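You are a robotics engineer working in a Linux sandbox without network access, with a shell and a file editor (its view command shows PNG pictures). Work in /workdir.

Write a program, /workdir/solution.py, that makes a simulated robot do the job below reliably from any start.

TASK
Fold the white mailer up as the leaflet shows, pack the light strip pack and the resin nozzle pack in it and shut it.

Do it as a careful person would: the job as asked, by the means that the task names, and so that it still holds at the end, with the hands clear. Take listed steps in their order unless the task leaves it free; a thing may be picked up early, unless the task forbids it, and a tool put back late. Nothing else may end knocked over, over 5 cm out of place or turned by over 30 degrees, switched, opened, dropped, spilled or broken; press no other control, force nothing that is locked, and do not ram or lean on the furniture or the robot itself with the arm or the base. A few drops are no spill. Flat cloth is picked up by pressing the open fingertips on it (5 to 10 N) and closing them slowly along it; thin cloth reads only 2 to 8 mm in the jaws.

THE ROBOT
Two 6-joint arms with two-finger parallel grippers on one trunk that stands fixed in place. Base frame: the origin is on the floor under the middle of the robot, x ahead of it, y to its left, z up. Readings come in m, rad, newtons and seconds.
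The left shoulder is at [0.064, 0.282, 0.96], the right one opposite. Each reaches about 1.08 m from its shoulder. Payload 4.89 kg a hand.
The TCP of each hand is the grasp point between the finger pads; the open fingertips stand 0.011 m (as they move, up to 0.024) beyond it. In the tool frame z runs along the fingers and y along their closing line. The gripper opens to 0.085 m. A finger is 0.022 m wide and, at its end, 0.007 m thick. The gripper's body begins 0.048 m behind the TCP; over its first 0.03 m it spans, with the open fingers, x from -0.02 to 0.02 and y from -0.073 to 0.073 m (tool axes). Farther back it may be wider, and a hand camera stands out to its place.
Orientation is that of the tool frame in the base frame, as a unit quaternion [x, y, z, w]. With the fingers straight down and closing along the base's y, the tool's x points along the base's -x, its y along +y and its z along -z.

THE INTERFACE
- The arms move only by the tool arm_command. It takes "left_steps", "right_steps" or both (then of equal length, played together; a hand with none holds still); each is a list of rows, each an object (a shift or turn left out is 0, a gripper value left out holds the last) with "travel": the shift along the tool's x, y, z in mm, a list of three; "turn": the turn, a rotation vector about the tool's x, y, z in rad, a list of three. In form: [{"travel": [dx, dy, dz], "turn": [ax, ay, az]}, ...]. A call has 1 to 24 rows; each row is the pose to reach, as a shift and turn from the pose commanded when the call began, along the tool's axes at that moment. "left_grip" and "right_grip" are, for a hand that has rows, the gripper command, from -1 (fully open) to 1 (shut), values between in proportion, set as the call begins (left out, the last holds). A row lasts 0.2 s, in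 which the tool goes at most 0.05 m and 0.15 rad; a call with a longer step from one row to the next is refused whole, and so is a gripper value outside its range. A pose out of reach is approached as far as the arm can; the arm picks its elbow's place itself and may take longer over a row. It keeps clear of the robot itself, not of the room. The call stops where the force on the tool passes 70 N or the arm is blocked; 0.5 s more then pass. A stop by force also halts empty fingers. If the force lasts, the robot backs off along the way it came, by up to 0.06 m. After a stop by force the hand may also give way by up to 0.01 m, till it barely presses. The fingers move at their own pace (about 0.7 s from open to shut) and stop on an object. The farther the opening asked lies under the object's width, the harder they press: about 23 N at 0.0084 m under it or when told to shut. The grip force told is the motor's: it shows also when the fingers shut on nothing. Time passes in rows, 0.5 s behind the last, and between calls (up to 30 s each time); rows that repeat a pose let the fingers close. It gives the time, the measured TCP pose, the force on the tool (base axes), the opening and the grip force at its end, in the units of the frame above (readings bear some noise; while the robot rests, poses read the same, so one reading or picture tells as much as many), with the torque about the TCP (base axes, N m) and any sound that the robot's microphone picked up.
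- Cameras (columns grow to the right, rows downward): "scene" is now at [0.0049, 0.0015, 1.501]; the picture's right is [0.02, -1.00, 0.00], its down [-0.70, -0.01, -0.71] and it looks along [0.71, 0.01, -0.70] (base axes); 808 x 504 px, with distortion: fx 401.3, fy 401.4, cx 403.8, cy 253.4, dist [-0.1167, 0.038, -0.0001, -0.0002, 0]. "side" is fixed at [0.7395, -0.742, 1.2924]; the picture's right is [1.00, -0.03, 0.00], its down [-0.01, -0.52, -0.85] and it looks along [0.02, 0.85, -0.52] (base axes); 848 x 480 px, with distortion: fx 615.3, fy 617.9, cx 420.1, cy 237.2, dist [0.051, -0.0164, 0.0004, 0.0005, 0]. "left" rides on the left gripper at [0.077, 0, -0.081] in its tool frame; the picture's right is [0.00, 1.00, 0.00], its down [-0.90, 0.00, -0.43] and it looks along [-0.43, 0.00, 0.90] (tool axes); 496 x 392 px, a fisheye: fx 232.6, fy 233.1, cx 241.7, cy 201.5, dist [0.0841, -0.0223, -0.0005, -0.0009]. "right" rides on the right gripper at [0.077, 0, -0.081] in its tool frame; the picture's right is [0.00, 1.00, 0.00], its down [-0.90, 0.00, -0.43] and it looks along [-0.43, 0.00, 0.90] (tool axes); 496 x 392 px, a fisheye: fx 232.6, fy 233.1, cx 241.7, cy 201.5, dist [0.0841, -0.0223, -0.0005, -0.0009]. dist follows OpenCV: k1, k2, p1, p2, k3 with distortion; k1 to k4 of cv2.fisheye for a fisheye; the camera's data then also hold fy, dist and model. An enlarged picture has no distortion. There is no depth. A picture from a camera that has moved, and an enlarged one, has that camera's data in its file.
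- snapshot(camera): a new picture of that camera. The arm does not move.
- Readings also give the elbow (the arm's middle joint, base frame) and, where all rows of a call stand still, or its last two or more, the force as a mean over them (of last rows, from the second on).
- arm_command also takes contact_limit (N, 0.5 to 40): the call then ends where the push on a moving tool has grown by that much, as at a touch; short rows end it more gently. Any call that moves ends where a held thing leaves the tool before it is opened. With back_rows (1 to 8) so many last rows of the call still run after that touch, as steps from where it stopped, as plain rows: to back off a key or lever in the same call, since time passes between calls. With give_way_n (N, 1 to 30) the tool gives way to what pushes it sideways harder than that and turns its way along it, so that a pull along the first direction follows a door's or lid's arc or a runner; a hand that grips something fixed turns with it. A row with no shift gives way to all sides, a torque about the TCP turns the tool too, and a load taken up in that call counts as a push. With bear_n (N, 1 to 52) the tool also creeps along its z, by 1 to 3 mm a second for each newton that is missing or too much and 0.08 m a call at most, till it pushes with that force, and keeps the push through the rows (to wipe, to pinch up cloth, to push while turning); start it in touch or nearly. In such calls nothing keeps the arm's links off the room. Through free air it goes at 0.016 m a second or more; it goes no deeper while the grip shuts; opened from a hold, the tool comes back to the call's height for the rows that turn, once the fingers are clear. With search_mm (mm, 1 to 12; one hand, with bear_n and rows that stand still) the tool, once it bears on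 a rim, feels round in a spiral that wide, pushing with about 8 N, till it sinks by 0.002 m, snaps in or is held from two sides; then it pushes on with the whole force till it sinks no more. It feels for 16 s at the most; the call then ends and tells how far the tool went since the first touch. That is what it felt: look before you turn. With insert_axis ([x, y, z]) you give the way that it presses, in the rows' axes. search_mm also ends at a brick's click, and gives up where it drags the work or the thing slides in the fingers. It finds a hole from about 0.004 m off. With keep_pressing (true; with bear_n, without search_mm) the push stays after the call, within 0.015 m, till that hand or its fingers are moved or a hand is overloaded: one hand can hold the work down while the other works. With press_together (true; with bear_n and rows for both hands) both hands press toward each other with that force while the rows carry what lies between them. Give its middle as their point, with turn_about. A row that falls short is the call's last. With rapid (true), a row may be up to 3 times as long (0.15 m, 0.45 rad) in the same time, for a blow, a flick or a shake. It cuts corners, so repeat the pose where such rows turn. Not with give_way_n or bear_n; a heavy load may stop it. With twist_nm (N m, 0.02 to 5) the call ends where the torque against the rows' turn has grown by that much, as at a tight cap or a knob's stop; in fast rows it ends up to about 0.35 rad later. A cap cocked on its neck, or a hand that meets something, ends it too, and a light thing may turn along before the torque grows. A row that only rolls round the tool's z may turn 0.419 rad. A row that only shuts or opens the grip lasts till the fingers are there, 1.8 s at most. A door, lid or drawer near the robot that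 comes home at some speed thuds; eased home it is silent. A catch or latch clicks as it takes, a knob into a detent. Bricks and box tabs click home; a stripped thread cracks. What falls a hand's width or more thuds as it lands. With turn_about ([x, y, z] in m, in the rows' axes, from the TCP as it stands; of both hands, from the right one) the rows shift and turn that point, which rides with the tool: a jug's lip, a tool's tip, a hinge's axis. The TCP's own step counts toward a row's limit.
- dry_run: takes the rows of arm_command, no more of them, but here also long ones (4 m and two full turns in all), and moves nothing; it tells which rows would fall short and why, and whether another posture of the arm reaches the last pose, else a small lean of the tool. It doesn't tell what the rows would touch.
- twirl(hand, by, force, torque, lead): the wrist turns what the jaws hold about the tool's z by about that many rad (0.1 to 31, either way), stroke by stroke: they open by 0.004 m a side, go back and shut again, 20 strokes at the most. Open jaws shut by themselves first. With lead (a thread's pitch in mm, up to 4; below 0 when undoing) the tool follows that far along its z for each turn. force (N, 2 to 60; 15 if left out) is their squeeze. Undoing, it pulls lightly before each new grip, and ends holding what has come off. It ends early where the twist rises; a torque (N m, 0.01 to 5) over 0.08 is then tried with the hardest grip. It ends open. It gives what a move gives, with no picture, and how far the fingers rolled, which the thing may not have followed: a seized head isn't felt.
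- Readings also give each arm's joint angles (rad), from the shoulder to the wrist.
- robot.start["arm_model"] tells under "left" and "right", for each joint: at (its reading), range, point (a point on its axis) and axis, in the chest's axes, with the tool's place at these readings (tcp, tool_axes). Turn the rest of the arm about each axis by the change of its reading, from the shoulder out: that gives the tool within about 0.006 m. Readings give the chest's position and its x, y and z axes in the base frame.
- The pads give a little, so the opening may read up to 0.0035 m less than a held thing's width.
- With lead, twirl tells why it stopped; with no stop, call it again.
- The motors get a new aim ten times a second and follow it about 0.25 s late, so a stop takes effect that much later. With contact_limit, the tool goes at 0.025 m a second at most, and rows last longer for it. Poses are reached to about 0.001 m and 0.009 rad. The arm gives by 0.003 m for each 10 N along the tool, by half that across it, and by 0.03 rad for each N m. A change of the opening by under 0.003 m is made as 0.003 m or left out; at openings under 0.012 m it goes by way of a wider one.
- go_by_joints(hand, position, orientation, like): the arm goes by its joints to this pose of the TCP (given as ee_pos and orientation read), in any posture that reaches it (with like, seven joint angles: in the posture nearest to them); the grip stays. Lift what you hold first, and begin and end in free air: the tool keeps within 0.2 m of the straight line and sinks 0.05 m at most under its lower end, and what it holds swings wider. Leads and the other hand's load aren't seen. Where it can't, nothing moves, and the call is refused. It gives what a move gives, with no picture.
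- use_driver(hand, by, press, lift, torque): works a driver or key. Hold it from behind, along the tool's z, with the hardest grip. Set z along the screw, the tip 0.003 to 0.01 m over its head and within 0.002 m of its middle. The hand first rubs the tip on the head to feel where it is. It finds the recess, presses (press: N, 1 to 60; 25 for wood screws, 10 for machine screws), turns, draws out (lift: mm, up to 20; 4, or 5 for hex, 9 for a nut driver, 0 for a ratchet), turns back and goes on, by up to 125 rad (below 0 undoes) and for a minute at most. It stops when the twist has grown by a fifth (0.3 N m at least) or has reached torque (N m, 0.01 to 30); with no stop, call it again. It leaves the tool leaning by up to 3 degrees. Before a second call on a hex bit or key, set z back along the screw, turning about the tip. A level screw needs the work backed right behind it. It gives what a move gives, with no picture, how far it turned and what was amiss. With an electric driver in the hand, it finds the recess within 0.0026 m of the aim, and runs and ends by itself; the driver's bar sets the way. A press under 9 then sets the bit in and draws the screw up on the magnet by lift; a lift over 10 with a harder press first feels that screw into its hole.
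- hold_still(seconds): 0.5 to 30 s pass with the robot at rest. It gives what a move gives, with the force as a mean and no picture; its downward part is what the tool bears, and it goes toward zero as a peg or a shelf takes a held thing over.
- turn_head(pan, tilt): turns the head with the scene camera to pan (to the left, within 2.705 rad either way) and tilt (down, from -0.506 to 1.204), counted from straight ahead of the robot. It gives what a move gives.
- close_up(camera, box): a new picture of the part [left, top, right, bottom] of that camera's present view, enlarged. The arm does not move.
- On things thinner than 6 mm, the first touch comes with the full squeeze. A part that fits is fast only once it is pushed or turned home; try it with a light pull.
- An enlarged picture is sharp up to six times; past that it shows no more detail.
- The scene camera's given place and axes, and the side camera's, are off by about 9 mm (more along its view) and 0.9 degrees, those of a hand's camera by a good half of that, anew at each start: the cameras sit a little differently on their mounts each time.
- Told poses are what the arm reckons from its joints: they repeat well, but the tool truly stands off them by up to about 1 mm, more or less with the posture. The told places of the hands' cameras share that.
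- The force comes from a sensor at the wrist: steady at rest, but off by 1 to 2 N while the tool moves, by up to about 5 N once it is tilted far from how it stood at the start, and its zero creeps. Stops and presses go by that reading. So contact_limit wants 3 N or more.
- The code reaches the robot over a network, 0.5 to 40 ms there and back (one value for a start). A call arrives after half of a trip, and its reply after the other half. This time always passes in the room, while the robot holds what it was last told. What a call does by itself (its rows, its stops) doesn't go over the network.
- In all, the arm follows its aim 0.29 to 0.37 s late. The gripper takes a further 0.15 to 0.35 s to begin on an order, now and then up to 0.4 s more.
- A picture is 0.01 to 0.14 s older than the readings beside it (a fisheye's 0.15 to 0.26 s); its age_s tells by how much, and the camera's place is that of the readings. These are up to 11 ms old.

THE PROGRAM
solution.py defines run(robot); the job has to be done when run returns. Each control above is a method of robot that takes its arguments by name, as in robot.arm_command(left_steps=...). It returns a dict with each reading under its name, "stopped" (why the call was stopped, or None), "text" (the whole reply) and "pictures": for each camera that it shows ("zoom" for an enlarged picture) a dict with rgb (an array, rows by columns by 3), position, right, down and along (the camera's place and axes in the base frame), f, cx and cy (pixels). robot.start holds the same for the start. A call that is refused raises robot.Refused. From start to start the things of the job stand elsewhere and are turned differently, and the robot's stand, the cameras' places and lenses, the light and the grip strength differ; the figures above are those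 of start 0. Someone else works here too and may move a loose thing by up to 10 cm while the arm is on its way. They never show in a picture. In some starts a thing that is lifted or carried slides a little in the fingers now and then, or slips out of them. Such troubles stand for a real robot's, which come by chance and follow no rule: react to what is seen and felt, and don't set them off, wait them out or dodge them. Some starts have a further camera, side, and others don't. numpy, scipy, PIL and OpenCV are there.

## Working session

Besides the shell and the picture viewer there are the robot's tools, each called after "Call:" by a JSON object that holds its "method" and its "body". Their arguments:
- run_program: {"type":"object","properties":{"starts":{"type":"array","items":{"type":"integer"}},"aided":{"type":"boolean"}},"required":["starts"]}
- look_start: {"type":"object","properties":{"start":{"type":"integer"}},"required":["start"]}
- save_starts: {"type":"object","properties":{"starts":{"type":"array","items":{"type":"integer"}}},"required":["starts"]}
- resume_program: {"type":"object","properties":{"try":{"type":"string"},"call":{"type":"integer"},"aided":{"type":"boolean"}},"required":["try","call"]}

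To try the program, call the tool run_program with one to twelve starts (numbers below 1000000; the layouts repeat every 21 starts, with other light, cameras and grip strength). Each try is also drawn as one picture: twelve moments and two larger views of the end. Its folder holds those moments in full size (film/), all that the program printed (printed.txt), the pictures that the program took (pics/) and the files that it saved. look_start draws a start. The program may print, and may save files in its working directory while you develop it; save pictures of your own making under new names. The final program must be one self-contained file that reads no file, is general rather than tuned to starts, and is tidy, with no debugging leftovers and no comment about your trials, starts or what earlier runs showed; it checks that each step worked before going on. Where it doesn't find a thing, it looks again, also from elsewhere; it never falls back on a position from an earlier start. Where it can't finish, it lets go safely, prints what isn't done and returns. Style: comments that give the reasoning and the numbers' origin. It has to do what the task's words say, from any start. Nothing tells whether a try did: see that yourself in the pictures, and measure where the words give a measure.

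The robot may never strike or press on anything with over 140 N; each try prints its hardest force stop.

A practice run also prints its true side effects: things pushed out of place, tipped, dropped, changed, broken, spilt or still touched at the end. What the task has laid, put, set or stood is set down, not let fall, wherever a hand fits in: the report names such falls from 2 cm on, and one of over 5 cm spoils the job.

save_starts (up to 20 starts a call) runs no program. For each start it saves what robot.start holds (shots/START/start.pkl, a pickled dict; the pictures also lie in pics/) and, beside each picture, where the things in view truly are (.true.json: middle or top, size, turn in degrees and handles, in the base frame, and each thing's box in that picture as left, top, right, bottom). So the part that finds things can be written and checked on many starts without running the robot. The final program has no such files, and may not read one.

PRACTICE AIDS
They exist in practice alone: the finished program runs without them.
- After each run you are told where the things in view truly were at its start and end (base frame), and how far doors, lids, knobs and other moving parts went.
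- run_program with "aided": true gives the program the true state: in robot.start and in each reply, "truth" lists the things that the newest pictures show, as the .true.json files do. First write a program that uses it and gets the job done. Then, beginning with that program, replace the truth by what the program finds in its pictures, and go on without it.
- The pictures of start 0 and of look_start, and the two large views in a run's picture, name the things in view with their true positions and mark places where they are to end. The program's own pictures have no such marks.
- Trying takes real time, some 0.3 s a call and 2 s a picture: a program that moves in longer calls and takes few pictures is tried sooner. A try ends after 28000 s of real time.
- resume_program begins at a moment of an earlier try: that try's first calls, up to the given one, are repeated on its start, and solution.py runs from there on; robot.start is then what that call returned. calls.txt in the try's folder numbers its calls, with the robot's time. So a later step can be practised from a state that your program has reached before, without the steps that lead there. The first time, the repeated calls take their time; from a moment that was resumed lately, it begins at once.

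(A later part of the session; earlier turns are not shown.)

```bash
cd /workdir; ls; wc -l src/*.py dev/*.py
```

```text
dev
pics
runs
shots
solution.py
src
start0
   258 src/a_core.py
   482 src/b_vision.py
   544 src/c_bench.py
   531 src/d_job.py
   115 dev/aid.py
    12 dev/build.py
    19 dev/camlib.py
     7 dev/chk.py
    27 dev/e1.py
    16 dev/e2.py
    31 dev/e3.py
    39 dev/e4.py
    21 dev/e5.py
    36 dev/e6.py
    35 dev/e7.py
   108 dev/fake.py
     5 dev/fk.py
    27 dev/fk2.py
   137 dev/geo.py
    14 dev/m1.py
    15 dev/m2.py
     6 dev/m3.py
     9 dev/m4.py
    15 dev/m5.py
     8 dev/m6.py
     5 dev/m7.py
    16 dev/m8.py
    60 dev/plan.py
    27 dev/reg.py
     7 dev/sheet.py
    47 dev/simclear.py
    13 dev/top.py
    36 dev/vlib.py
    10 dev/x1.py
    34 dev/x2.py
     7 dev/x3.py
    14 dev/x4.py
    11 dev/x5.py
    17 dev/x6.py
    16 dev/x7.py
    11 dev/x8.py
    14 dev/x9.py
     7 dev/xfix.py
    15 dev/xl.py
    95 dev/xlib.py
  2979 total
```

```bash
cd /workdir; cat src/a_core.py
```

```text
import re
from collections import namedtuple
from contextlib import suppress
from functools import partial
from itertools import product

import cv2
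import numpy as np
from scipy.optimize import least_squares
from scipy.spatial import cKDTree
from scipy.spatial.transform import Rotation

U, V, Z = np.eye(3)
RIGHT, LEFT = 1, -1
HAND = {RIGHT: "right", LEFT: "left"}
CARD = 2.8


class Trouble(Exception):
    """A step did not work and cannot be put right."""


def unit(v):
    return np.asarray(v, float) / (np.linalg.norm(v) + 1e-12)


def turn(axis, degrees):
    return Rotation.from_rotvec(unit(axis) * np.radians(degrees)).as_matrix()


def rotvec(matrix):
    return Rotation.from_matrix(matrix).as_rotvec()


def cos_sin(degrees):
    return np.cos(np.radians(degrees)), np.sin(np.radians(degrees))


def wrap(degrees, period=360):
    return (degrees + period / 2) % period - period / 2


def between(a, b, t):
    """The pose a fraction t of the way from pose a to pose b."""
    swing = Rotation.from_rotvec(rotvec(a[1].T @ b[1]) * t).as_matrix()
    return a[0] + (b[0] - a[0]) * t, a[1] @ swing


class Frame:
    """A frame lying on the table: origin in base mm, yaw of its u axis in degrees."""

    def __init__(self, origin, yaw):
        self.origin = np.array(origin, float)
        self.yaw = yaw
        self.axes = turn(Z, yaw)

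    def point(self, local):
        return self.origin + np.asarray(local, float) @ self.axes.T

    def local(self, point):
        return (np.asarray(point, float) - self.origin) @ self.axes

    def near(self, other, mm, degrees):
        return np.linalg.norm((self.origin - other.origin)[:2]) < mm and abs(wrap(self.yaw - other.yaw)) < degrees

    def pose(self, local, side):
        """Poses are written for the right hand; the left hand gets their mirror image."""
        mirror = np.diag([side, 1, 1])
        return self.point(mirror @ local[0]), self.axes @ mirror @ local[1] @ np.diag([1, side, 1])

    def local_pose(self, pose, side):
        mirror = np.diag([side, 1, 1])
        return mirror @ self.local(pose[0]), mirror @ self.axes.T @ pose[1] @ np.diag([1, side, 1])


def attitude(out=0, back=0, spin=0):
    """Tool axes. At zero the fingers point down and close along u, the camera faces the robot.

    The hand spins about the vertical (camera outward), then leans back (+v) and outward (+u).
    """
    return turn(V, out) @ turn(U, -back) @ turn(Z, spin) @ np.column_stack([-V, -U, -Z])


def tip_depth(opening):
    """How far the fingertips stand beyond the TCP; they swing on 57.5 mm links."""
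    return np.sqrt(57.5 ** 2 - (opening / 2 - 5.6) ** 2) - 33.2


def tips_at(point, axes, opening=0, across=0):
    """The pose that puts the fingertips' middle (or a point `across` from it) at `point`."""
    return np.asarray(point, float) - axes @ [0, across, tip_depth(opening)], axes


def fingertip(opening):
    """Corners of the pad and its backing, measured from the middle between the fingertips.

    Shut, both fingers count as one; open, only the inboard finger does the work.
    """
    half = np.array([(i * x, opening / 2 + y, z) for i in (1, -1)
                     for x, y, z in ((11, 0, 0), (11, 6.5, 0), (7.5, 10, -6), (7.5, 12.5, -10))])
    return half if opening else np.vstack([half, half * [1, -1, 1]])


def touching(point, push, axes, opening=0):
    """The pose in which the fingertip, pushing along `push`, meets the card at `point`.

    `point` lies in the card's mid-plane. The leading corners are averaged softly, so that
    the pose does not jump where one corner takes over from another.
    """
    corners = fingertip(opening) @ axes.T
    lead = corners @ push
    weights = np.exp((lead - lead.max()) / 2)
    contact = weights @ corners / weights.sum()
    return tips_at(point - contact - push * (lead.max() - contact @ push + CARD / 2), axes, opening)


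# The arms' measures are those of the robot's arm model; the links' radii are taken from its pictures.
SHOULDER = {RIGHT: np.array([60, -420, 960]), LEFT: np.array([60, 420, 960])}
UPPER_ARM, FOREARM = 423.5, 392
BALLS = np.repeat([48, 62, 42, 42, 42, 42], 8)


def from_shoulder(side, point):
    return (point - SHOULDER[side]) * [1, 1, 0]


def bearing(side, point):
    return np.degrees(np.arctan2(*from_shoulder(side, point)[1::-1]))


def gaps(a, b):
    return np.linalg.norm(a[:, :, None] - b[:, None], axis=-1)


def arm_shape(side, poses):
    """The arm, elbow up, for each of these poses of its hand: a row of balls along its links, the mm of
    stretch that it has left, and how far (in about the same measure) it is from its joints' other limits."""
    point, axes = map(np.array, zip(*poses))
    wrist = point - 242 * axes[..., 2]
    x, y, _ = (wrist - SHOULDER[side]).T
    # The arm's plane passes 127 mm outside the wrist, whose middle link is square to the hand and 100 mm long.
    pan = np.arctan2(y, x) - side * np.arcsin(np.minimum(127 / np.hypot(x, y), 1))
    ahead = np.column_stack([np.cos(pan), np.sin(pan), 0 * pan])
    inward = side * np.cross(Z, ahead)
    link = side * np.cross(axes[..., 2], inward)
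    squareness = np.linalg.norm(link, axis=1)
    link /= squareness[:, None] + 1e-9
    bend = wrist - 100 * link
    end = bend - 127 * inward
    span = end - SHOULDER[side]
    stretch = np.linalg.norm(span, axis=1)
    lift = np.arctan2(span[:, 2], (span * ahead).sum(1)) + np.arccos(
        np.clip((UPPER_ARM ** 2 + stretch ** 2 - FOREARM ** 2) / (2 * UPPER_ARM * stretch), -1, 1))
    elbow = SHOULDER[side] + UPPER_ARM * (np.cos(lift)[:, None] * ahead + np.sin(lift)[:, None] * Z)
    links = ((SHOULDER[side] + 138 * inward, elbow + 138 * inward), (elbow, elbow + 155 * inward),
             (elbow, end), (end - 45 * inward, bend), (bend - 50 * link, wrist),
             (wrist - 50 * axes[..., 2], point - 90 * axes[..., 2]))
    balls = np.concatenate([np.linspace(a, b, 8, axis=1) for a, b in links], axis=1)
    root = np.concatenate([balls[:, :6], 0 * balls[:, :2] + SHOULDER[side] - [0 * Z, 100 * Z]], axis=1)
    roll = np.degrees(np.arccos(np.clip(-(link * axes[..., 0]).sum(1), -1, 1)))
    # The elbow's range, the last joint's 175 degrees, the wrist's dead point, and the wrist meeting its own arm.
    limits = (stretch - 135, 3 * (172 - roll), 300 * (squareness - 0.15), np.hypot(x, y) - 140,
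              gaps(balls[:, 24:], root).min((1, 2)) - 115)
    return balls, UPPER_ARM + FOREARM - 6 - stretch, np.min(limits, axis=0)


def within_reach(side, pose):
    """A pose in free air, drawn toward the shoulder as far as it lies out of reach."""
    lacking = max(-arm_shape(side, [pose])[1][0], 0)
    return pose[0] - 1.2 * lacking * unit(from_shoulder(side, pose[0])), pose[1]


class Hands:
    """Moves both hands through poses given in the base frame (mm)."""

    def __init__(self, robot):
        self.robot = robot
        self.reply = robot.start
        self.clicks = 0
        self.carrying = False
        self.aim = {side: self.pose(side) for side in HAND}

    def read(self, side, name):
        return self.reply[f"{HAND[side]}_{name}"]

    def pose(self, side):
        return (np.array(self.read(side, "ee_pos")) * 1000,
                Rotation.from_quat(self.read(side, "orientation")).as_matrix())

    def opening(self, side):
        return self.read(side, "grip_width") * 1000

    def force(self, side):
        return np.array(self.reply.get(f"{HAND[side]}_mean force", self.read(side, "ft_force")))

    def wait(self, seconds):
        self.reply = self.robot.hold_still(seconds=seconds)

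    def call(self, rows, openings, options):
        """One arm_command. Returns why it stopped, or None."""
        arguments = dict(options)
        for side, poses in rows.items():
            origin, axes = self.aim[side]
            # While a hand bears down, the robot finds the height by itself.
            free = [1, 1, "bear_n" not in options]
            arguments[f"{HAND[side]}_steps"] = [
                {"travel": (axes.T @ ((p - origin) * free)).tolist(), "turn": rotvec(axes.T @ r).tolist()}
                for p, r in poses]
            if side in openings:
                arguments[f"{HAND[side]}_grip"] = float(np.clip(1 - openings[side] / 42.5, -1, 1))
        try:
            self.reply = self.robot.arm_command(**arguments)
        except self.robot.Refused as refusal:
            raise Trouble(f"a move was refused ({refusal})") from refusal
        self.clicks += len(re.findall("click", "".join(re.findall("heard:.*", self.reply["text"]))))
        why = self.reply["stopped"] or ("out of reach" if "out of reach" in self.reply["text"] else None)
        for side, poses in rows.items():
            if why and "row's line" in why:
                row = int(re.search(r"row (\d+)", why).group(1))
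                a, b = ([self.aim[side]] + poses)[row - 1:row + 1]
                way = b[0] - a[0]
                along = (self.pose(side)[0] - a[0]) @ way / max(way @ way, 1e-9)
                self.aim[side] = a[0] + along * way, between(a, b, np.clip(along, 0, 1))[1]
            elif why:
                self.aim[side] = self.pose(side)
            elif "bear_n" in options:
                self.aim[side] = np.r_[poses[-1][0][:2], self.pose(side)[0][2]], poses[-1][1]
            else:
                self.aim[side] = poses[-1]
        return why

    def move(self, ways, openings=None, step=40, still=0, **options):
        """Runs the hands through their waypoints together. True if a contact_limit ended it."""
        rows = {side: [] for side in ways}
        last = {side: self.aim[side] for side in ways}
        for i in range(max(map(len, ways.values()), default=0)):
            goal = {side: way[min(i, len(way) - 1)] for side, way in ways.items()}
            count = 1 + int(max(max(np.linalg.norm(goal[side][0] - last[side][0]) / step,
                                    np.linalg.norm(rotvec(last[side][1].T @ goal[side][1])) / 0.13)
                                for side in ways))
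            for side in ways:
                rows[side] += [between(last[side], goal[side], (k + 1) / count) for k in range(count)]
            last = goal
        rows = {side: poses + poses[-1:] * still for side, poses in rows.items()}
        while any(rows.values()):
            why = self.call({side: poses[:24] for side, poses in rows.items()}, openings or {}, options)
            done = 24
            if why and "as much as was asked" in why:
                return True
            if why and "left the tool" in why and not self.carrying:
                # Letting go of card that was only pressed on is reported in this way, too.
                done = int(re.search(r"row (\d+)", why).group(1))
                rest = {side: poses[done - 1:] for side, poses in rows.items()}
                return self.move(rest, openings, step + 1, **options)
            if why:
                raise Trouble(f"a hand was stopped ({why})")
            rows = {side: poses[done:] for side, poses in rows.items()}
        return False
```

```bash
cd /workdir; cat src/c_bench.py
```

```text
# ------------------------------------------------------------------------------------------------
# Looking, holding and shifting

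# The usual height of a work table serves till the cameras have measured this one.
TABLE_HEIGHT = 730
# No point of the flat blank lies farther than 230 mm from this one.
BLANK_MIDDLE = np.array([0, 46, 0])
# With the base's middle this far inside the table's edge, fingers get under the front wall and both flaps.
EDGE = 22

# Where a hand keeps the card still: the point between its fingertips, its axes and its opening.
Hold = namedtuple("Hold", "point axes opening")
# One hand goes through poses while the other keeps a hold, or is free (None).
Stage = namedtuple("Stage", "side poses hold")
BASE_HOLD = Hold((32, 24, CARD), attitude(), 60)


def held(hold, above=0):
    return tips_at(np.add(hold.point, above * Z), hold.axes, hold.opening)


class Bench:
    """What is known of the scene, and the plain moves. These are given in the mailer's frame,
    with u counting toward the side of the hand that moves."""

    def __init__(self, robot):
        self.hands = Hands(robot)
        self.eyes = Eyes(self.hands)
        self.turn = table_turn(self.eyes.shot("scene"), TABLE_HEIGHT)
        # The hand that is nearer the table's right part leads: it measures, carries the packs and shuts the lid.
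        self.lead = LEFT if self.turn > 18 else RIGHT
        self.box = Frame(TABLE_HEIGHT * Z, self.turn - 90)
        self.folds = dict.fromkeys(list(PANELS)[1:], 0.0)
        self.unsure = set()
        self.table = None
        self.loose = {}

    # ---- moving

    def go(self, side, *poses, opening=None, **options):
        way = [within_reach(side, self.box.pose(pose, side)) if pose[0][2] > 90 else self.box.pose(pose, side)
               for pose in poses] or [self.hands.aim[side]]
        return self.hands.move({side: way}, None if opening is None else {side: opening}, **options)

    def here(self, side, shift=(0, 0, 0)):
        point, axes = self.box.local_pose(self.hands.aim[side], side)
        return point + shift, axes

    def short_of(self, side, pose):
        return np.linalg.norm(self.box.local_pose(self.hands.pose(side), side)[0] - pose[0])

    def facing(self, side, place):
        """A frame on the table at this place (base frame) whose v axis points away from the hand's shoulder."""
        return Frame([*place[:2], self.box.origin[2]], bearing(side, place) - 90)

    def over(self, side, place, height):
        """The pose with the fingertips this high over a place on the table (base frame)."""
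        pose = self.facing(side, place).pose(tips_at(height * Z, attitude(back=-15), 40), side)
        return self.box.local_pose(pose, side)

    def bear(self, side, force, *poses, **options):
        down = self.hands.aim[side][1].T @ -Z
        self.go(side, *poses, bear_n=force, insert_axis=down.tolist(), **options)

    def across(self, side, start, end):
        """The wrist cannot turn through its back: a wide turn goes by way of the camera facing the shoulder."""
        if np.linalg.norm(rotvec(start[1].T @ end[1])) < np.radians(110):
            return [end]
        middle = between(start, end, 0.5)
        return [(middle[0], self.over(side, self.box.pose(middle, side)[0], 0)[1]), end]

    def travel(self, side, pose, opening, height=200):
        """Up, across and down again."""
        start, end = ((np.r_[point[:2], max(point[2], height)], axes) for point, axes in (self.here(side), pose))
        if self.here(side)[0][2] < height - 1:
            self.go(side, start)
        self.go(side, *self.across(side, start, end), pose, opening=opening, still=1)

    def open_jaws(self, side, opening):
        """Opens a hand that was under load, and takes where it then stands as its aim."""
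        self.go(side, opening=opening, still=4)
        self.hands.aim[side] = self.hands.pose(side)

    def park(self, *sides):
        """Beside the work and out of the scene camera's view, above all that stands on the table."""
        ways = {}
        for side in sides:
            # Where the robot stands turned, the arm nearer the table has to swing that much farther aside.
            aside = 16 + max(-side * self.turn, 0)
            frame = Frame(SHOULDER[side], self.turn - 90 - side * aside)
            place = self.box.local_pose(frame.pose((np.array([0, 450, 30]), attitude()), side), side)
            if np.linalg.norm(place[0] - self.here(side)[0]) > 2:
                ways[side] = [self.box.pose(pose, side) for pose in self.across(side, self.here(side), place)]
        self.hands.move(ways)

    def press(self, side, force, depth=18):
        if not self.go(side, self.here(side, (0, 0, -depth)), step=3, contact_limit=6):
            raise Trouble("the holding hand found nothing to press on")
        self.bear(side, force, still=8, keep_pressing=True)
        self.touched(self.hands.pose(side), self.hands.opening(side))  #dev

    def approach(self, side, pose, opening, height):
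        """Goes to a pose just short of the mailer, and sees to it that the mailer is still there."""
        self.travel(side, pose, opening, height)
        self.check_place()

    def feel_to(self, side, pose, limit):
        """A last stretch through what should be free air; it ends at a push of `limit` newtons."""
        if self.go(side, pose, step=5, contact_limit=limit):
            raise Trouble("something is in the hand's way")

    def hold(self, side, hold, force, height=150):
        """Presses the card on the table with both fingertips, and keeps pressing."""
        self.approach(side, held(hold, max(75 - hold.point[2], 25)), hold.opening, height)
        self.feel_to(side, held(hold, 10), 12)
        self.press(side, force, depth=22)
        self.check_place()

    def press_base(self, side, force):
        """The lid's weight may have tipped the base up: the fingers bring it down along an arc about the crease."""
        arc = [held(BASE_HOLD._replace(point=(32, 65 - 42 * c, 3 + 42 * s))) for c, s in map(cos_sin, (60, 45, 30, 12))]
        self.travel(side, (arc[0][0] + 40 * Z, arc[0][1]), BASE_HOLD.opening, height=220)
        self.go(side, *arc, step=6)
        self.press(side, force)
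        self.check_place("back", mm=20)

    def pinch(self, side, name):
        self.go(side, opening=0, still=5)
        if self.hands.opening(side) < 1.5:
            raise Trouble(f"the {name} is not in the jaws")

    def let_go(self, side, *shifts):
        """Lifts a hand that has pressed. Its aim lay below where it stood, so it is read anew in free air."""
        self.go(side, self.here(side, (0, 0, 35)), step=10, still=1)
        self.hands.aim[side] = self.hands.pose(side)
        if shifts:
            self.go(side, *[self.here(side, shift) for shift in shifts])

    def withdraw(self):
        """From wherever they are, the hands put down what they hold, let go and back out along their fingers."""
        hands = self.hands
        hands.aim = {side: hands.pose(side) for side in HAND}
        if hands.carrying and hands.read(self.lead, "grip_force") > 1:
            with suppress(Trouble):
                (u, v, _), axes = self.here(self.lead)
                if not self.flat() and np.hypot(u, v) < 170:
                    # From over the box, the pack goes back to the table beside it.
                    self.carry(*[(np.array(point), axes) for point in ((u, v, 110), (235, v, 110), (235, v, 55))])
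                self.set_down()
        hands.carrying = False
        # The hand that holds the card down goes last, or the other would push the mailer away.
        for side in sorted(HAND, key=lambda side: hands.force(side)[2]):
            with suppress(Trouble):
                self.open_jaws(side, min(hands.opening(side) + 16, 85))
                point, axes = self.here(side)
                if point[2] < 240:
                    point = point - 70 * axes[:, 2]
                    self.go(side, (point, axes), (np.r_[point[:2], max(point[2], 200)], axes), step=20)
        with suppress(Trouble):
            self.park(*HAND)
            hands.wait(0.5)
        hands.aim = {side: hands.pose(side) for side in HAND}

    # ---- looking

    def look(self, *creases):
        """Finds the mailer anew, and the angles of the creases named and of those bent since the last look."""
        creases = [crease for crease in self.folds if crease in creases or crease in self.unsure]
        # Taken end for end, the flat blank still fits 70 % of its edges; a wrong place of the box fits 40 %.
        enough = 0.8 if self.flat() else 0.68
        box, results = self.box, []
        for reach, swing in ((0, 0), (150, 45), (200, 180)):
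            if reach:
                yaws = self.box.yaw + np.arange(-swing, swing, 5)
                box = search_mailer(self.eyes.shot("scene"), self.box, self.folds, reach, yaws)
            camera = self.eyes.zoom(np.vstack(Mailer(box, self.folds).outlines()))
            if not reach and agreement(camera, Mailer(box, self.folds))[1] < 60:
                # An elbow is in the way. The hands go on by feel, and the next look makes up for this one.
                note('  hidden #%d' % self.hands.robot.n, agreement(camera, Mailer(box, self.folds)), truth_text(self, box))  #dev
                return
            results.append(track(camera, box, self.folds, creases))
            if results[-1][0] < 0.8 and 5 < self.folds["back"] < 50:
                # Half creased, the blank may have tipped over on its lid, with the base in the air.
                results.append(track(camera, box, {**self.folds, "base": self.folds["back"]}, creases))
            share, found, folds = max(results, key=lambda result: result[0])
            self.seen(camera, creases, found, folds, share)  #dev
            if share > enough:
                break
        # A weaker fit counts only as the best of all three searches.
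        if share < enough - 0.18:
            raise Trouble("the mailer is not to be seen")
        self.box, self.folds, self.unsure = found, {crease: folds[crease] for crease in self.folds}, set()

    def check_place(self, *creases, mm=10):
        """Looks, and gives up the present move if the mailer is not where that move was planned for."""
        before = self.box
        self.look(*creases)
        if not self.box.near(before, mm, mm / 2):
            raise Trouble("the mailer has been moved")

    def expect(self, folds):
        """Notes where creases should come to rest. The next look measures them."""
        self.folds.update(folds)
        self.unsure.update(folds)

    def flat(self):
        return self.folds["front"] < 20 and self.folds["back"] < 8

    def find_blank(self):
        """A first, rough place for the blank: where the head looks, or beside it."""
        pan, tilt = self.hands.reply["head pan, tilt"]
        for aside in (0, 0.4, -0.4):
            if aside:
                self.hands.robot.turn_head(pan=pan + aside, tilt=tilt)
            camera = self.eyes.shot("scene")
            centre = camera.drop_to(TABLE_HEIGHT, camera.position + camera.axes[:, 2])
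            box = search_mailer(camera, Frame(centre, 0), {}, 350, range(0, 360, 5))
            picture = self.eyes.zoom(np.vstack(Mailer(box, {}).outlines())).picture
            share, box, error = first_fit(picture, box, self.eyes.errors["scene"])
            if share > 0.78:
                self.box, self.eyes.errors["scene"] = box, error
                return
        raise Trouble("the flat mailer is not to be seen")

    def calibrate(self):
        """Fits the blank's place and both cameras' mounts to three views of the hand's camera and one of the head's.

        The hand's views lie far apart and are turned against each other, so that an error of
        its mount shows as a disagreement between them, not as a shift of the blank.
        """
        side, name = self.lead, HAND[self.lead]
        over = self.facing(side, self.box.point(BLANK_MIDDLE))
        first = self.eyes.zoom(np.vstack(Mailer(self.box, {}).outlines()))
        pictures = []
        for place, axes in (((100, -50, 170), attitude(out=15, back=-15, spin=80)),
                            ((-70, -50, 180), attitude(back=-15, spin=-80)), ((0, -90, 170), attitude(back=-15))):
            self.travel(side, self.box.local_pose(over.pose((np.array(place), axes), side), side), 85, 0)
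            self.go(side, still=1)
            pictures.append(self.eyes.shot(name).picture)
        self.park(side)
        self.look()
        share, before, _ = track(first, self.box, {}, [])
        if share < 0.6 or not self.box.near(before, 3, 1):
            raise Trouble("the mailer has been moved")
        rough = search_mailer(Camera(pictures[-1], self.eyes.errors[name]), self.box, {}, 45,
                              self.box.yaw + np.arange(-4, 5, 2), cell=2)
        scene_error = self.eyes.errors["scene"] + np.r_[0, 0, 0, (rough.origin - self.box.origin) @ first.axes]

        def scenes(x):
            cameras = [Camera(picture, x[4:10]) for picture in pictures] + [Camera(first.picture, x[10:])]
            return list(product(cameras, [Mailer(Frame(x[:3], x[3]), {})]))

        spread = [10, 10, 15, 3] + [0.5] * 3 + [4] * 3 + [0.9] * 3 + [12] * 3
        x = fit(scenes, np.r_[rough.origin, rough.yaw, self.eyes.errors[name], scene_error], spread,
                (14, 14, 8, 5, 3, 2, 2))
        self.calibrated(pictures, first, x, scenes)  #dev
        if any(found < 0.5 * expected for found, expected in (agreement(*pair) for pair in scenes(x))):
            raise Trouble("the cameras do not agree on the blank's place")
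        self.box = Frame(x[:3], x[3])
        self.eyes.errors.update({name: x[4:10], "scene": x[10:]})
        if not self.eyes.greys:
            self.eyes.greys = {name: table_grey(*scenes(x)[2]), "scene": table_grey(*scenes(x)[3])}

    # ---- choosing where to work

    def arm_room(self, frame, stages):
        """The least room (mm) that the arms have in these stages of work, with the mailer in this frame."""
        room = []
        for side, poses, hold in stages:
            arms = [arm_shape(side, [frame.pose(pose, side) for pose in poses])]
            if hold:
                arms.append(arm_shape(-side, [frame.pose(held(hold, 20), -side)]))
                room.append((gaps(arms[0][0], arms[1][0]) - BALLS[:, None] - BALLS).min())
            room += [min(self.table.headroom(balls), *stretch, *limits) for balls, stretch, limits in arms]
        return min(room)

    def station(self, ways, skew=None, carried=()):
        """Shifts the mailer till there is room for one of these ways (lists of stages), and tells for which.

        With `skew`, it has to lie at the table's edge, square to within so many degrees.
        The table has to be under its middle, under each hold and under the points `carried`.
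        """
        table = self.table

        def rooms(frame):
            off_mat = table.left - 4 - table.local(frame.point(lying))[:, 1].max()
            for way in ways:
                pressed = [np.multiply(hold.point, (-side, 1, 0)) for side, _, hold in way if hold]
                room = min(off_mat, 5 * (table.inside(frame.point([-7 * V, *pressed, *carried])) - 10))
                yield room if room < 0 else min(room, self.arm_room(frame, way))

        def best_place():
            """The place nearest to square, by the edge and next to the mat that has 20 mm of room, else the roomiest."""
            grid = product([0] if skew else range(0, 101, 20), range(-135, 400, 15), [0] if skew else range(-75, 76, 15))
            best = 0, None
            for ahead, aside, swing in sorted(grid, key=lambda row: np.abs(row) @ (0.5, 1, 4)):
                frame = table.place(table.front + EDGE + ahead, table.left - 238 - aside, swing)
                best = max(best, (max(rooms(frame)), frame), key=lambda pair: pair[0])
                if best[0] > 20:
                    break
            if best[1] is None:
                raise Trouble("there is no place on the table where both arms can do this")
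            note('  goal', (table.local(best[1].origin) - [table.front, table.left, 0])[:2], round(best[1].yaw - table.yaw + 90), np.array(list(rooms(best[1]))))  #dev
            return best[1]

        self.park(*HAND)
        goal = None
        for _ in range(12):
            self.look()
            lying = np.vstack(Mailer(Frame(0 * Z, 0), self.folds).outlines())
            lying = lying[lying[:, 2] < 10]
            room = np.array(list(rooms(self.box)))
            at_edge = self.box.near(table.place(table.front + EDGE, table.local(self.box.origin)[1]), 3.5, skew or 0)
            if room.max() > 0 and (at_edge or not skew):
                note('  station', (table.local(self.box.origin) - [table.front, table.left, 0])[:2], '%.1f' % wrap(self.box.yaw - table.yaw + 90), room)  #dev
                return np.minimum(room, 8).argmax()
            goal = goal or best_place()
            self.shift(goal)
        raise Trouble("the mailer does not follow the hand")

    # ---- shifting the mailer

    def shift(self, goal):
        """One move toward this place, or of a pack that is in the way."""
        if self.folds["back"] > 60:
            ends = [np.r_[frame.point(-54 * V), self.box.yaw + wrap(frame.yaw - self.box.yaw)] for frame in (self.box, goal)]
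            if not self.clear_packs([frame_at(row, -54 * V) for row in np.linspace(*ends, 20)]):
                self.slide(goal)
            return
        ways = self.ways_to(goal)
        if self.clear_packs([frame_at(row, self.grip_point()) for row in np.vstack(ways)]):
            return
        # How far a wide turn came out has to be seen before the mailer goes near the edge.
        self.drag(np.vstack(ways[:2] if abs(wrap(goal.yaw - self.box.yaw)) > 10 else ways))

    def handier(self, room):
        """The leading hand, unless it is cramped and the other is less so."""
        return max((self.lead, -self.lead), key=lambda side: min(room(side), 10))

    def slide(self, goal):
        """The standing front wall is a handle: pinched by its middle, the box goes just where the hand goes."""
        c, s = cos_sin(self.folds["front"])
        axes = attitude(back=self.folds["front"] - 90, spin=90)
        grip, above = (tips_at((0, -54 - height * c, 1.4 + height * s), axes) for height in (30, 95))
        side = self.handier(lambda side: min(self.arm_room(frame, [Stage(side, [grip, above], None)])
                                             for frame in (self.box, goal)))
        self.approach(side, above, 30, 120)
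        self.feel_to(side, grip, 8)
        self.pinch(side, "front wall")
        self.box = goal
        self.go(side, grip, step=12, still=2)
        self.go(side, opening=30, still=4)
        self.go(side, above, (above[0] + [120, 0, 50], axes), step=25)
        self.park(side)

    def grip_point(self):
        return BLANK_MIDDLE if self.flat() else BASE_HOLD.point[1] * V

    def ways_to(self, goal):
        """Three ways, as rows of x, y, z (of the grip point) and yaw: to where it can turn, the turn, and the rest.

        On the spot, the table holds the wide card against turning better than two fingertips turn it.
        Once the card slides, little of that friction is left: so it is turned while it goes in circles.
        """
        def line(a, b):
            return np.linspace(a, b, 2 + int(np.linalg.norm((b - a)[:2]) / 20))

        table, swing = self.table, wrap(goal.yaw - self.box.yaw)
        start = np.r_[self.box.point(self.grip_point()), self.box.yaw]
        end = goal.point(self.grip_point())
        pivot = start.copy()
        if self.flat() and (abs(swing) > 10 or abs(goal.local(start[:3])[0]) > 30):
            # Here the blank is off the mat, the table carries it all round, and the leaflet's foot is out of its way.
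            point = table.point((min(table.front + 185, table.back - 280), table.local(end)[1], 0))
            beyond = max(np.linalg.norm(from_shoulder(self.lead, point)) - 905, 0)
            pivot[:3] = point - 1.2 * beyond * table.axes[:, 0]
        circles = int(np.ceil((abs(swing) - 0.7) / 12))
        turning = [pivot]
        for t in np.linspace(0, 1, 12 * circles + 1)[1:]:
            c, s = cos_sin(135 + 360 * circles * t)
            turning.append(pivot + np.r_[table.axes @ (14 + 20 * c, -14 + 20 * s, 0), swing * t])
        return line(start, pivot), np.array(turning), line(turning[-1], np.r_[end, turning[-1][3]])

    def drag(self, way):
        """Slides the mailer under two fingertips: rubber grips the card better than the card grips the table."""
        # The wrist has room for 84 degrees of the card's turn, half on each side of straight ahead.
        way = way[np.abs(way[:, 3] - way[0, 3]) <= 84]
        # The pads creep: the card follows by 94 % of the way and two thirds of the turn. The arm gives by 2 mm.
        hand_way = way[0] + (way - way[0]) * [1.06, 1.06, 1, 1.5]
        hand_way[-1, :2] += 2 * unit(way[-1, :2] - way[-2, :2])
        frames = [frame_at(row, self.grip_point()) for row in hand_way]

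        def hold(side):
            if not self.flat():
                return BASE_HOLD
            ahead = bearing(side, hand_way[:, :3].mean(0)) - 90 - (hand_way[0, 3] + hand_way[-1, 3]) / 2
            return Hold(BLANK_MIDDLE + CARD * Z, turn(Z, side * wrap(ahead)) @ attitude(back=-15), 85)

        side = self.handier(lambda side: min(self.arm_room(frame, [Stage(side, [held(hold(side))], None)])
                                             for frame in frames))
        if self.flat():
            self.hold(side, hold(side), 14, height=110)
        else:
            self.press_base(side, 14)
        pose = self.here(side)
        self.bear(side, 14, *[self.box.local_pose(frame.pose(pose, side), side) for frame in frames], step=13, still=3)
        self.box = frame_at(way[-1], self.grip_point())
        self.let_go(side, (0, 0, 70))
        self.park(side)

    # ---- handling the packs

    def find_pack(self, name):
        """The pack's frame, v along it. The head looks first, then the hand from above."""
        table, height = self.table, self.box.origin[2]
        for misfit, pack in find_packs(self.eyes.zoom(table.corners), name, self.eyes.greys["scene"], height):
            if misfit < 3 and table.inside(pack.origin) > -40:
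                return pack
        places = [self.loose[name].origin] if name in self.loose else []
        for place in places + [table.point((table.front + ahead, table.right + 170, 0)) for ahead in (100, 280)]:
            self.travel(self.lead, self.over(self.lead, place, 180), 85, height=260)
            pack = self.pack_under_hand(name, height)
            if pack and table.inside(pack.origin) > -40:
                return pack
        raise Trouble(f"the {name} is not to be seen")

    def pack_under_hand(self, name, height):
        side = self.lead
        self.go(side, still=1)
        camera = self.eyes.shot(HAND[side])
        # Near the pack, the fingers shine in its colour.
        for y in np.outer((1, -1), self.hands.opening(side) / 2 + np.array([-4, 14])):
            paint_block(camera, camera.picture["rgb"], self.hands.pose(side), (-14, 14), y, (-20, 24), (0, 0, 0))
        found = find_packs(camera, name, self.eyes.greys[HAND[side]], height)
        self.pack_seen(camera, name, height, found)  #dev
        return found[0][1] if found and found[0][0] < 3 else None

    def over_pack(self, pack, z):
        """The pose with the fingertips z above the pack's underside.

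        The hand leans 15 degrees along the pack, as it must in the box to clear the lid. An upright
        hand reaches 900 mm, and 4.7 mm more for each degree that it leans: far off it leans sideways, too.
        """
        side = self.lead
        outward = from_shoulder(side, pack.origin)
        across, along, _ = unit(outward) @ pack.axes
        lacking = np.linalg.norm(outward) - 875 - 4.7 * 15 * along
        out = -side * np.sign(across) * np.clip(lacking / 4.7 / max(abs(across), 0.3), 0, 10)
        return self.box.local_pose(pack.pose(tips_at((0, 3, z), attitude(out=out, back=-15), 48), side), side)

    def pick(self, name, pack):
        side = self.lead
        yaw = bearing(side, pack.origin) - 90
        pack = Frame(pack.origin, yaw + wrap(pack.yaw - yaw, 180))
        # The hand's own pictures are the more exact, and show whether the pack is still there on the way down.
        heights, clear = [65, 30], 110 if self.flat() else 260
        for _ in range(8):
            aimed = pack
            self.travel(side, self.over_pack(aimed, heights[0]), 66, height=clear)
            pack = self.pack_under_hand(name, aimed.origin[2])
            if pack is None:
                raise Trouble(f"the {name} is not where it was")
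            pack = Frame(pack.origin, aimed.yaw + wrap(pack.yaw - aimed.yaw, 180))
            heights, clear = (heights[1:], 0) if pack.near(aimed, 12, 10) else ([65, 30], 110)
            if not heights:
                break
        else:
            raise Trouble(f"the {name} does not stay in its place")
        self.go(side, self.over_pack(pack, 25), step=15)
        lowest = self.over_pack(pack, 9)
        if self.go(side, lowest, step=4, contact_limit=7) or self.short_of(side, lowest) > 3:
            raise Trouble(f"the fingers find no room beside the {name}")
        # Each millimetre adds 2 to 6 N. 4 N carry the carton, a full squeeze crushes it. The jaws make
        # no steps under 3 mm, so they open in between.
        for opening in range(46, 39, -1):
            self.go(side, opening=opening, still=6)
            self.log('grip %.1f %.1f' % (self.hands.opening(side), self.hands.read(side, 'grip_force')), side)  #dev
            if self.hands.read(side, "grip_force") > 3.8:
                break
            self.go(side, opening=52, still=4)
        else:
            raise Trouble(f"the {name} is not in the jaws")
        self.hands.carrying = True
        self.carry(self.here(side, (0, 0, 24)), step=8)

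    def carry(self, *poses, step=20):
        self.go(self.lead, *poses, step=step)
        if self.hands.read(self.lead, "grip_force") < 1:
            raise Trouble("the pack has slipped out of the jaws")

    def set_down(self):
        """Lowers the pack till it stands on something, and lets go. A touch high up has to be felt twice."""
        side = self.lead
        point, axes = self.here(side)
        lowest = np.r_[point[:2], 6 + tip_depth(48) * -axes[2, 2]], axes
        for _ in range(2):
            if not self.go(side, lowest, step=4, contact_limit=5) or self.here(side)[0][2] < lowest[0][2] + 8:
                break
        self.hands.carrying = False
        self.go(side, opening=54, still=4)
        self.go(side, (np.r_[point[:2], 110], axes), step=12)

    def clear_packs(self, way):
        """Moves a pack aside that lies in the mailer's way, or where the hands will work. True if it did."""
        if self.flat():
            self.loose = {name: self.find_pack(name) for name in PACKS}
        table, goal = self.table, way[-1]
        edges = Mailer(Frame(0 * Z, 0), self.folds).edge_points(0 * EDGE_PANEL)[EDGE_CUT] * (1, 1, 0)
        now, swept = cKDTree(way[0].point(edges)), cKDTree(np.vstack([frame.point(edges) for frame in way]))

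        def room(pack):
            """The flat side flaps end at u = 213 mm, and a hand that leans outward needs 25 mm more."""
            rim = pack.point(np.vstack([PACK[::2], PACK[::2] * [1, 0, 0]]))
            # A pack that the mailer only leaves behind may lie as close as it likes.
            needed = min(20, now.query(rim)[0].min() - 2)
            return min(swept.query(rim)[0].min() - needed, (np.abs(goal.local(rim)) - (238, 200, np.inf)).max(1).min())

        in_way = [name for name, pack in self.loose.items() if room(pack) < 0]
        if not in_way:
            return False
        spots = [table.place(x, y) for x in np.arange(table.front + 60, table.back - 60, 10)
                 for y in np.arange(table.right + 42, table.local(goal.origin)[1] - 150, 10)]
        spots = [spot for spot in spots if np.linalg.norm(from_shoulder(self.lead, spot.origin)) < 900
                 and room(spot) > 10 and swept.query(spot.point(PACK[::2]))[0].min() > 30]
        for name in sorted(in_way, key=lambda name: table.local(self.loose[name].origin)[1]):
            free = [spot for spot in spots
                    if not any(spot.near(pack, 110, 360) for other, pack in self.loose.items() if other != name)]
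            if free:
                pack = self.loose[name]
                spot = min(free, key=lambda spot: np.linalg.norm(spot.origin - pack.origin) - 3 * min(room(spot), 20))
                self.pick(name, pack if self.flat() else self.find_pack(name))
                self.carry(self.over_pack(spot, 33))
                self.set_down()
                self.loose[name] = spot
                self.park(self.lead)
                return True
        raise Trouble(f"there is no free place for the {in_way[0]}")


def frame_at(row, point):
    """The frame whose `point` lies at a row's x, y and z, turned by the row's yaw."""
    return Frame(row[:3] - turn(Z, row[3]) @ point, row[3])
```

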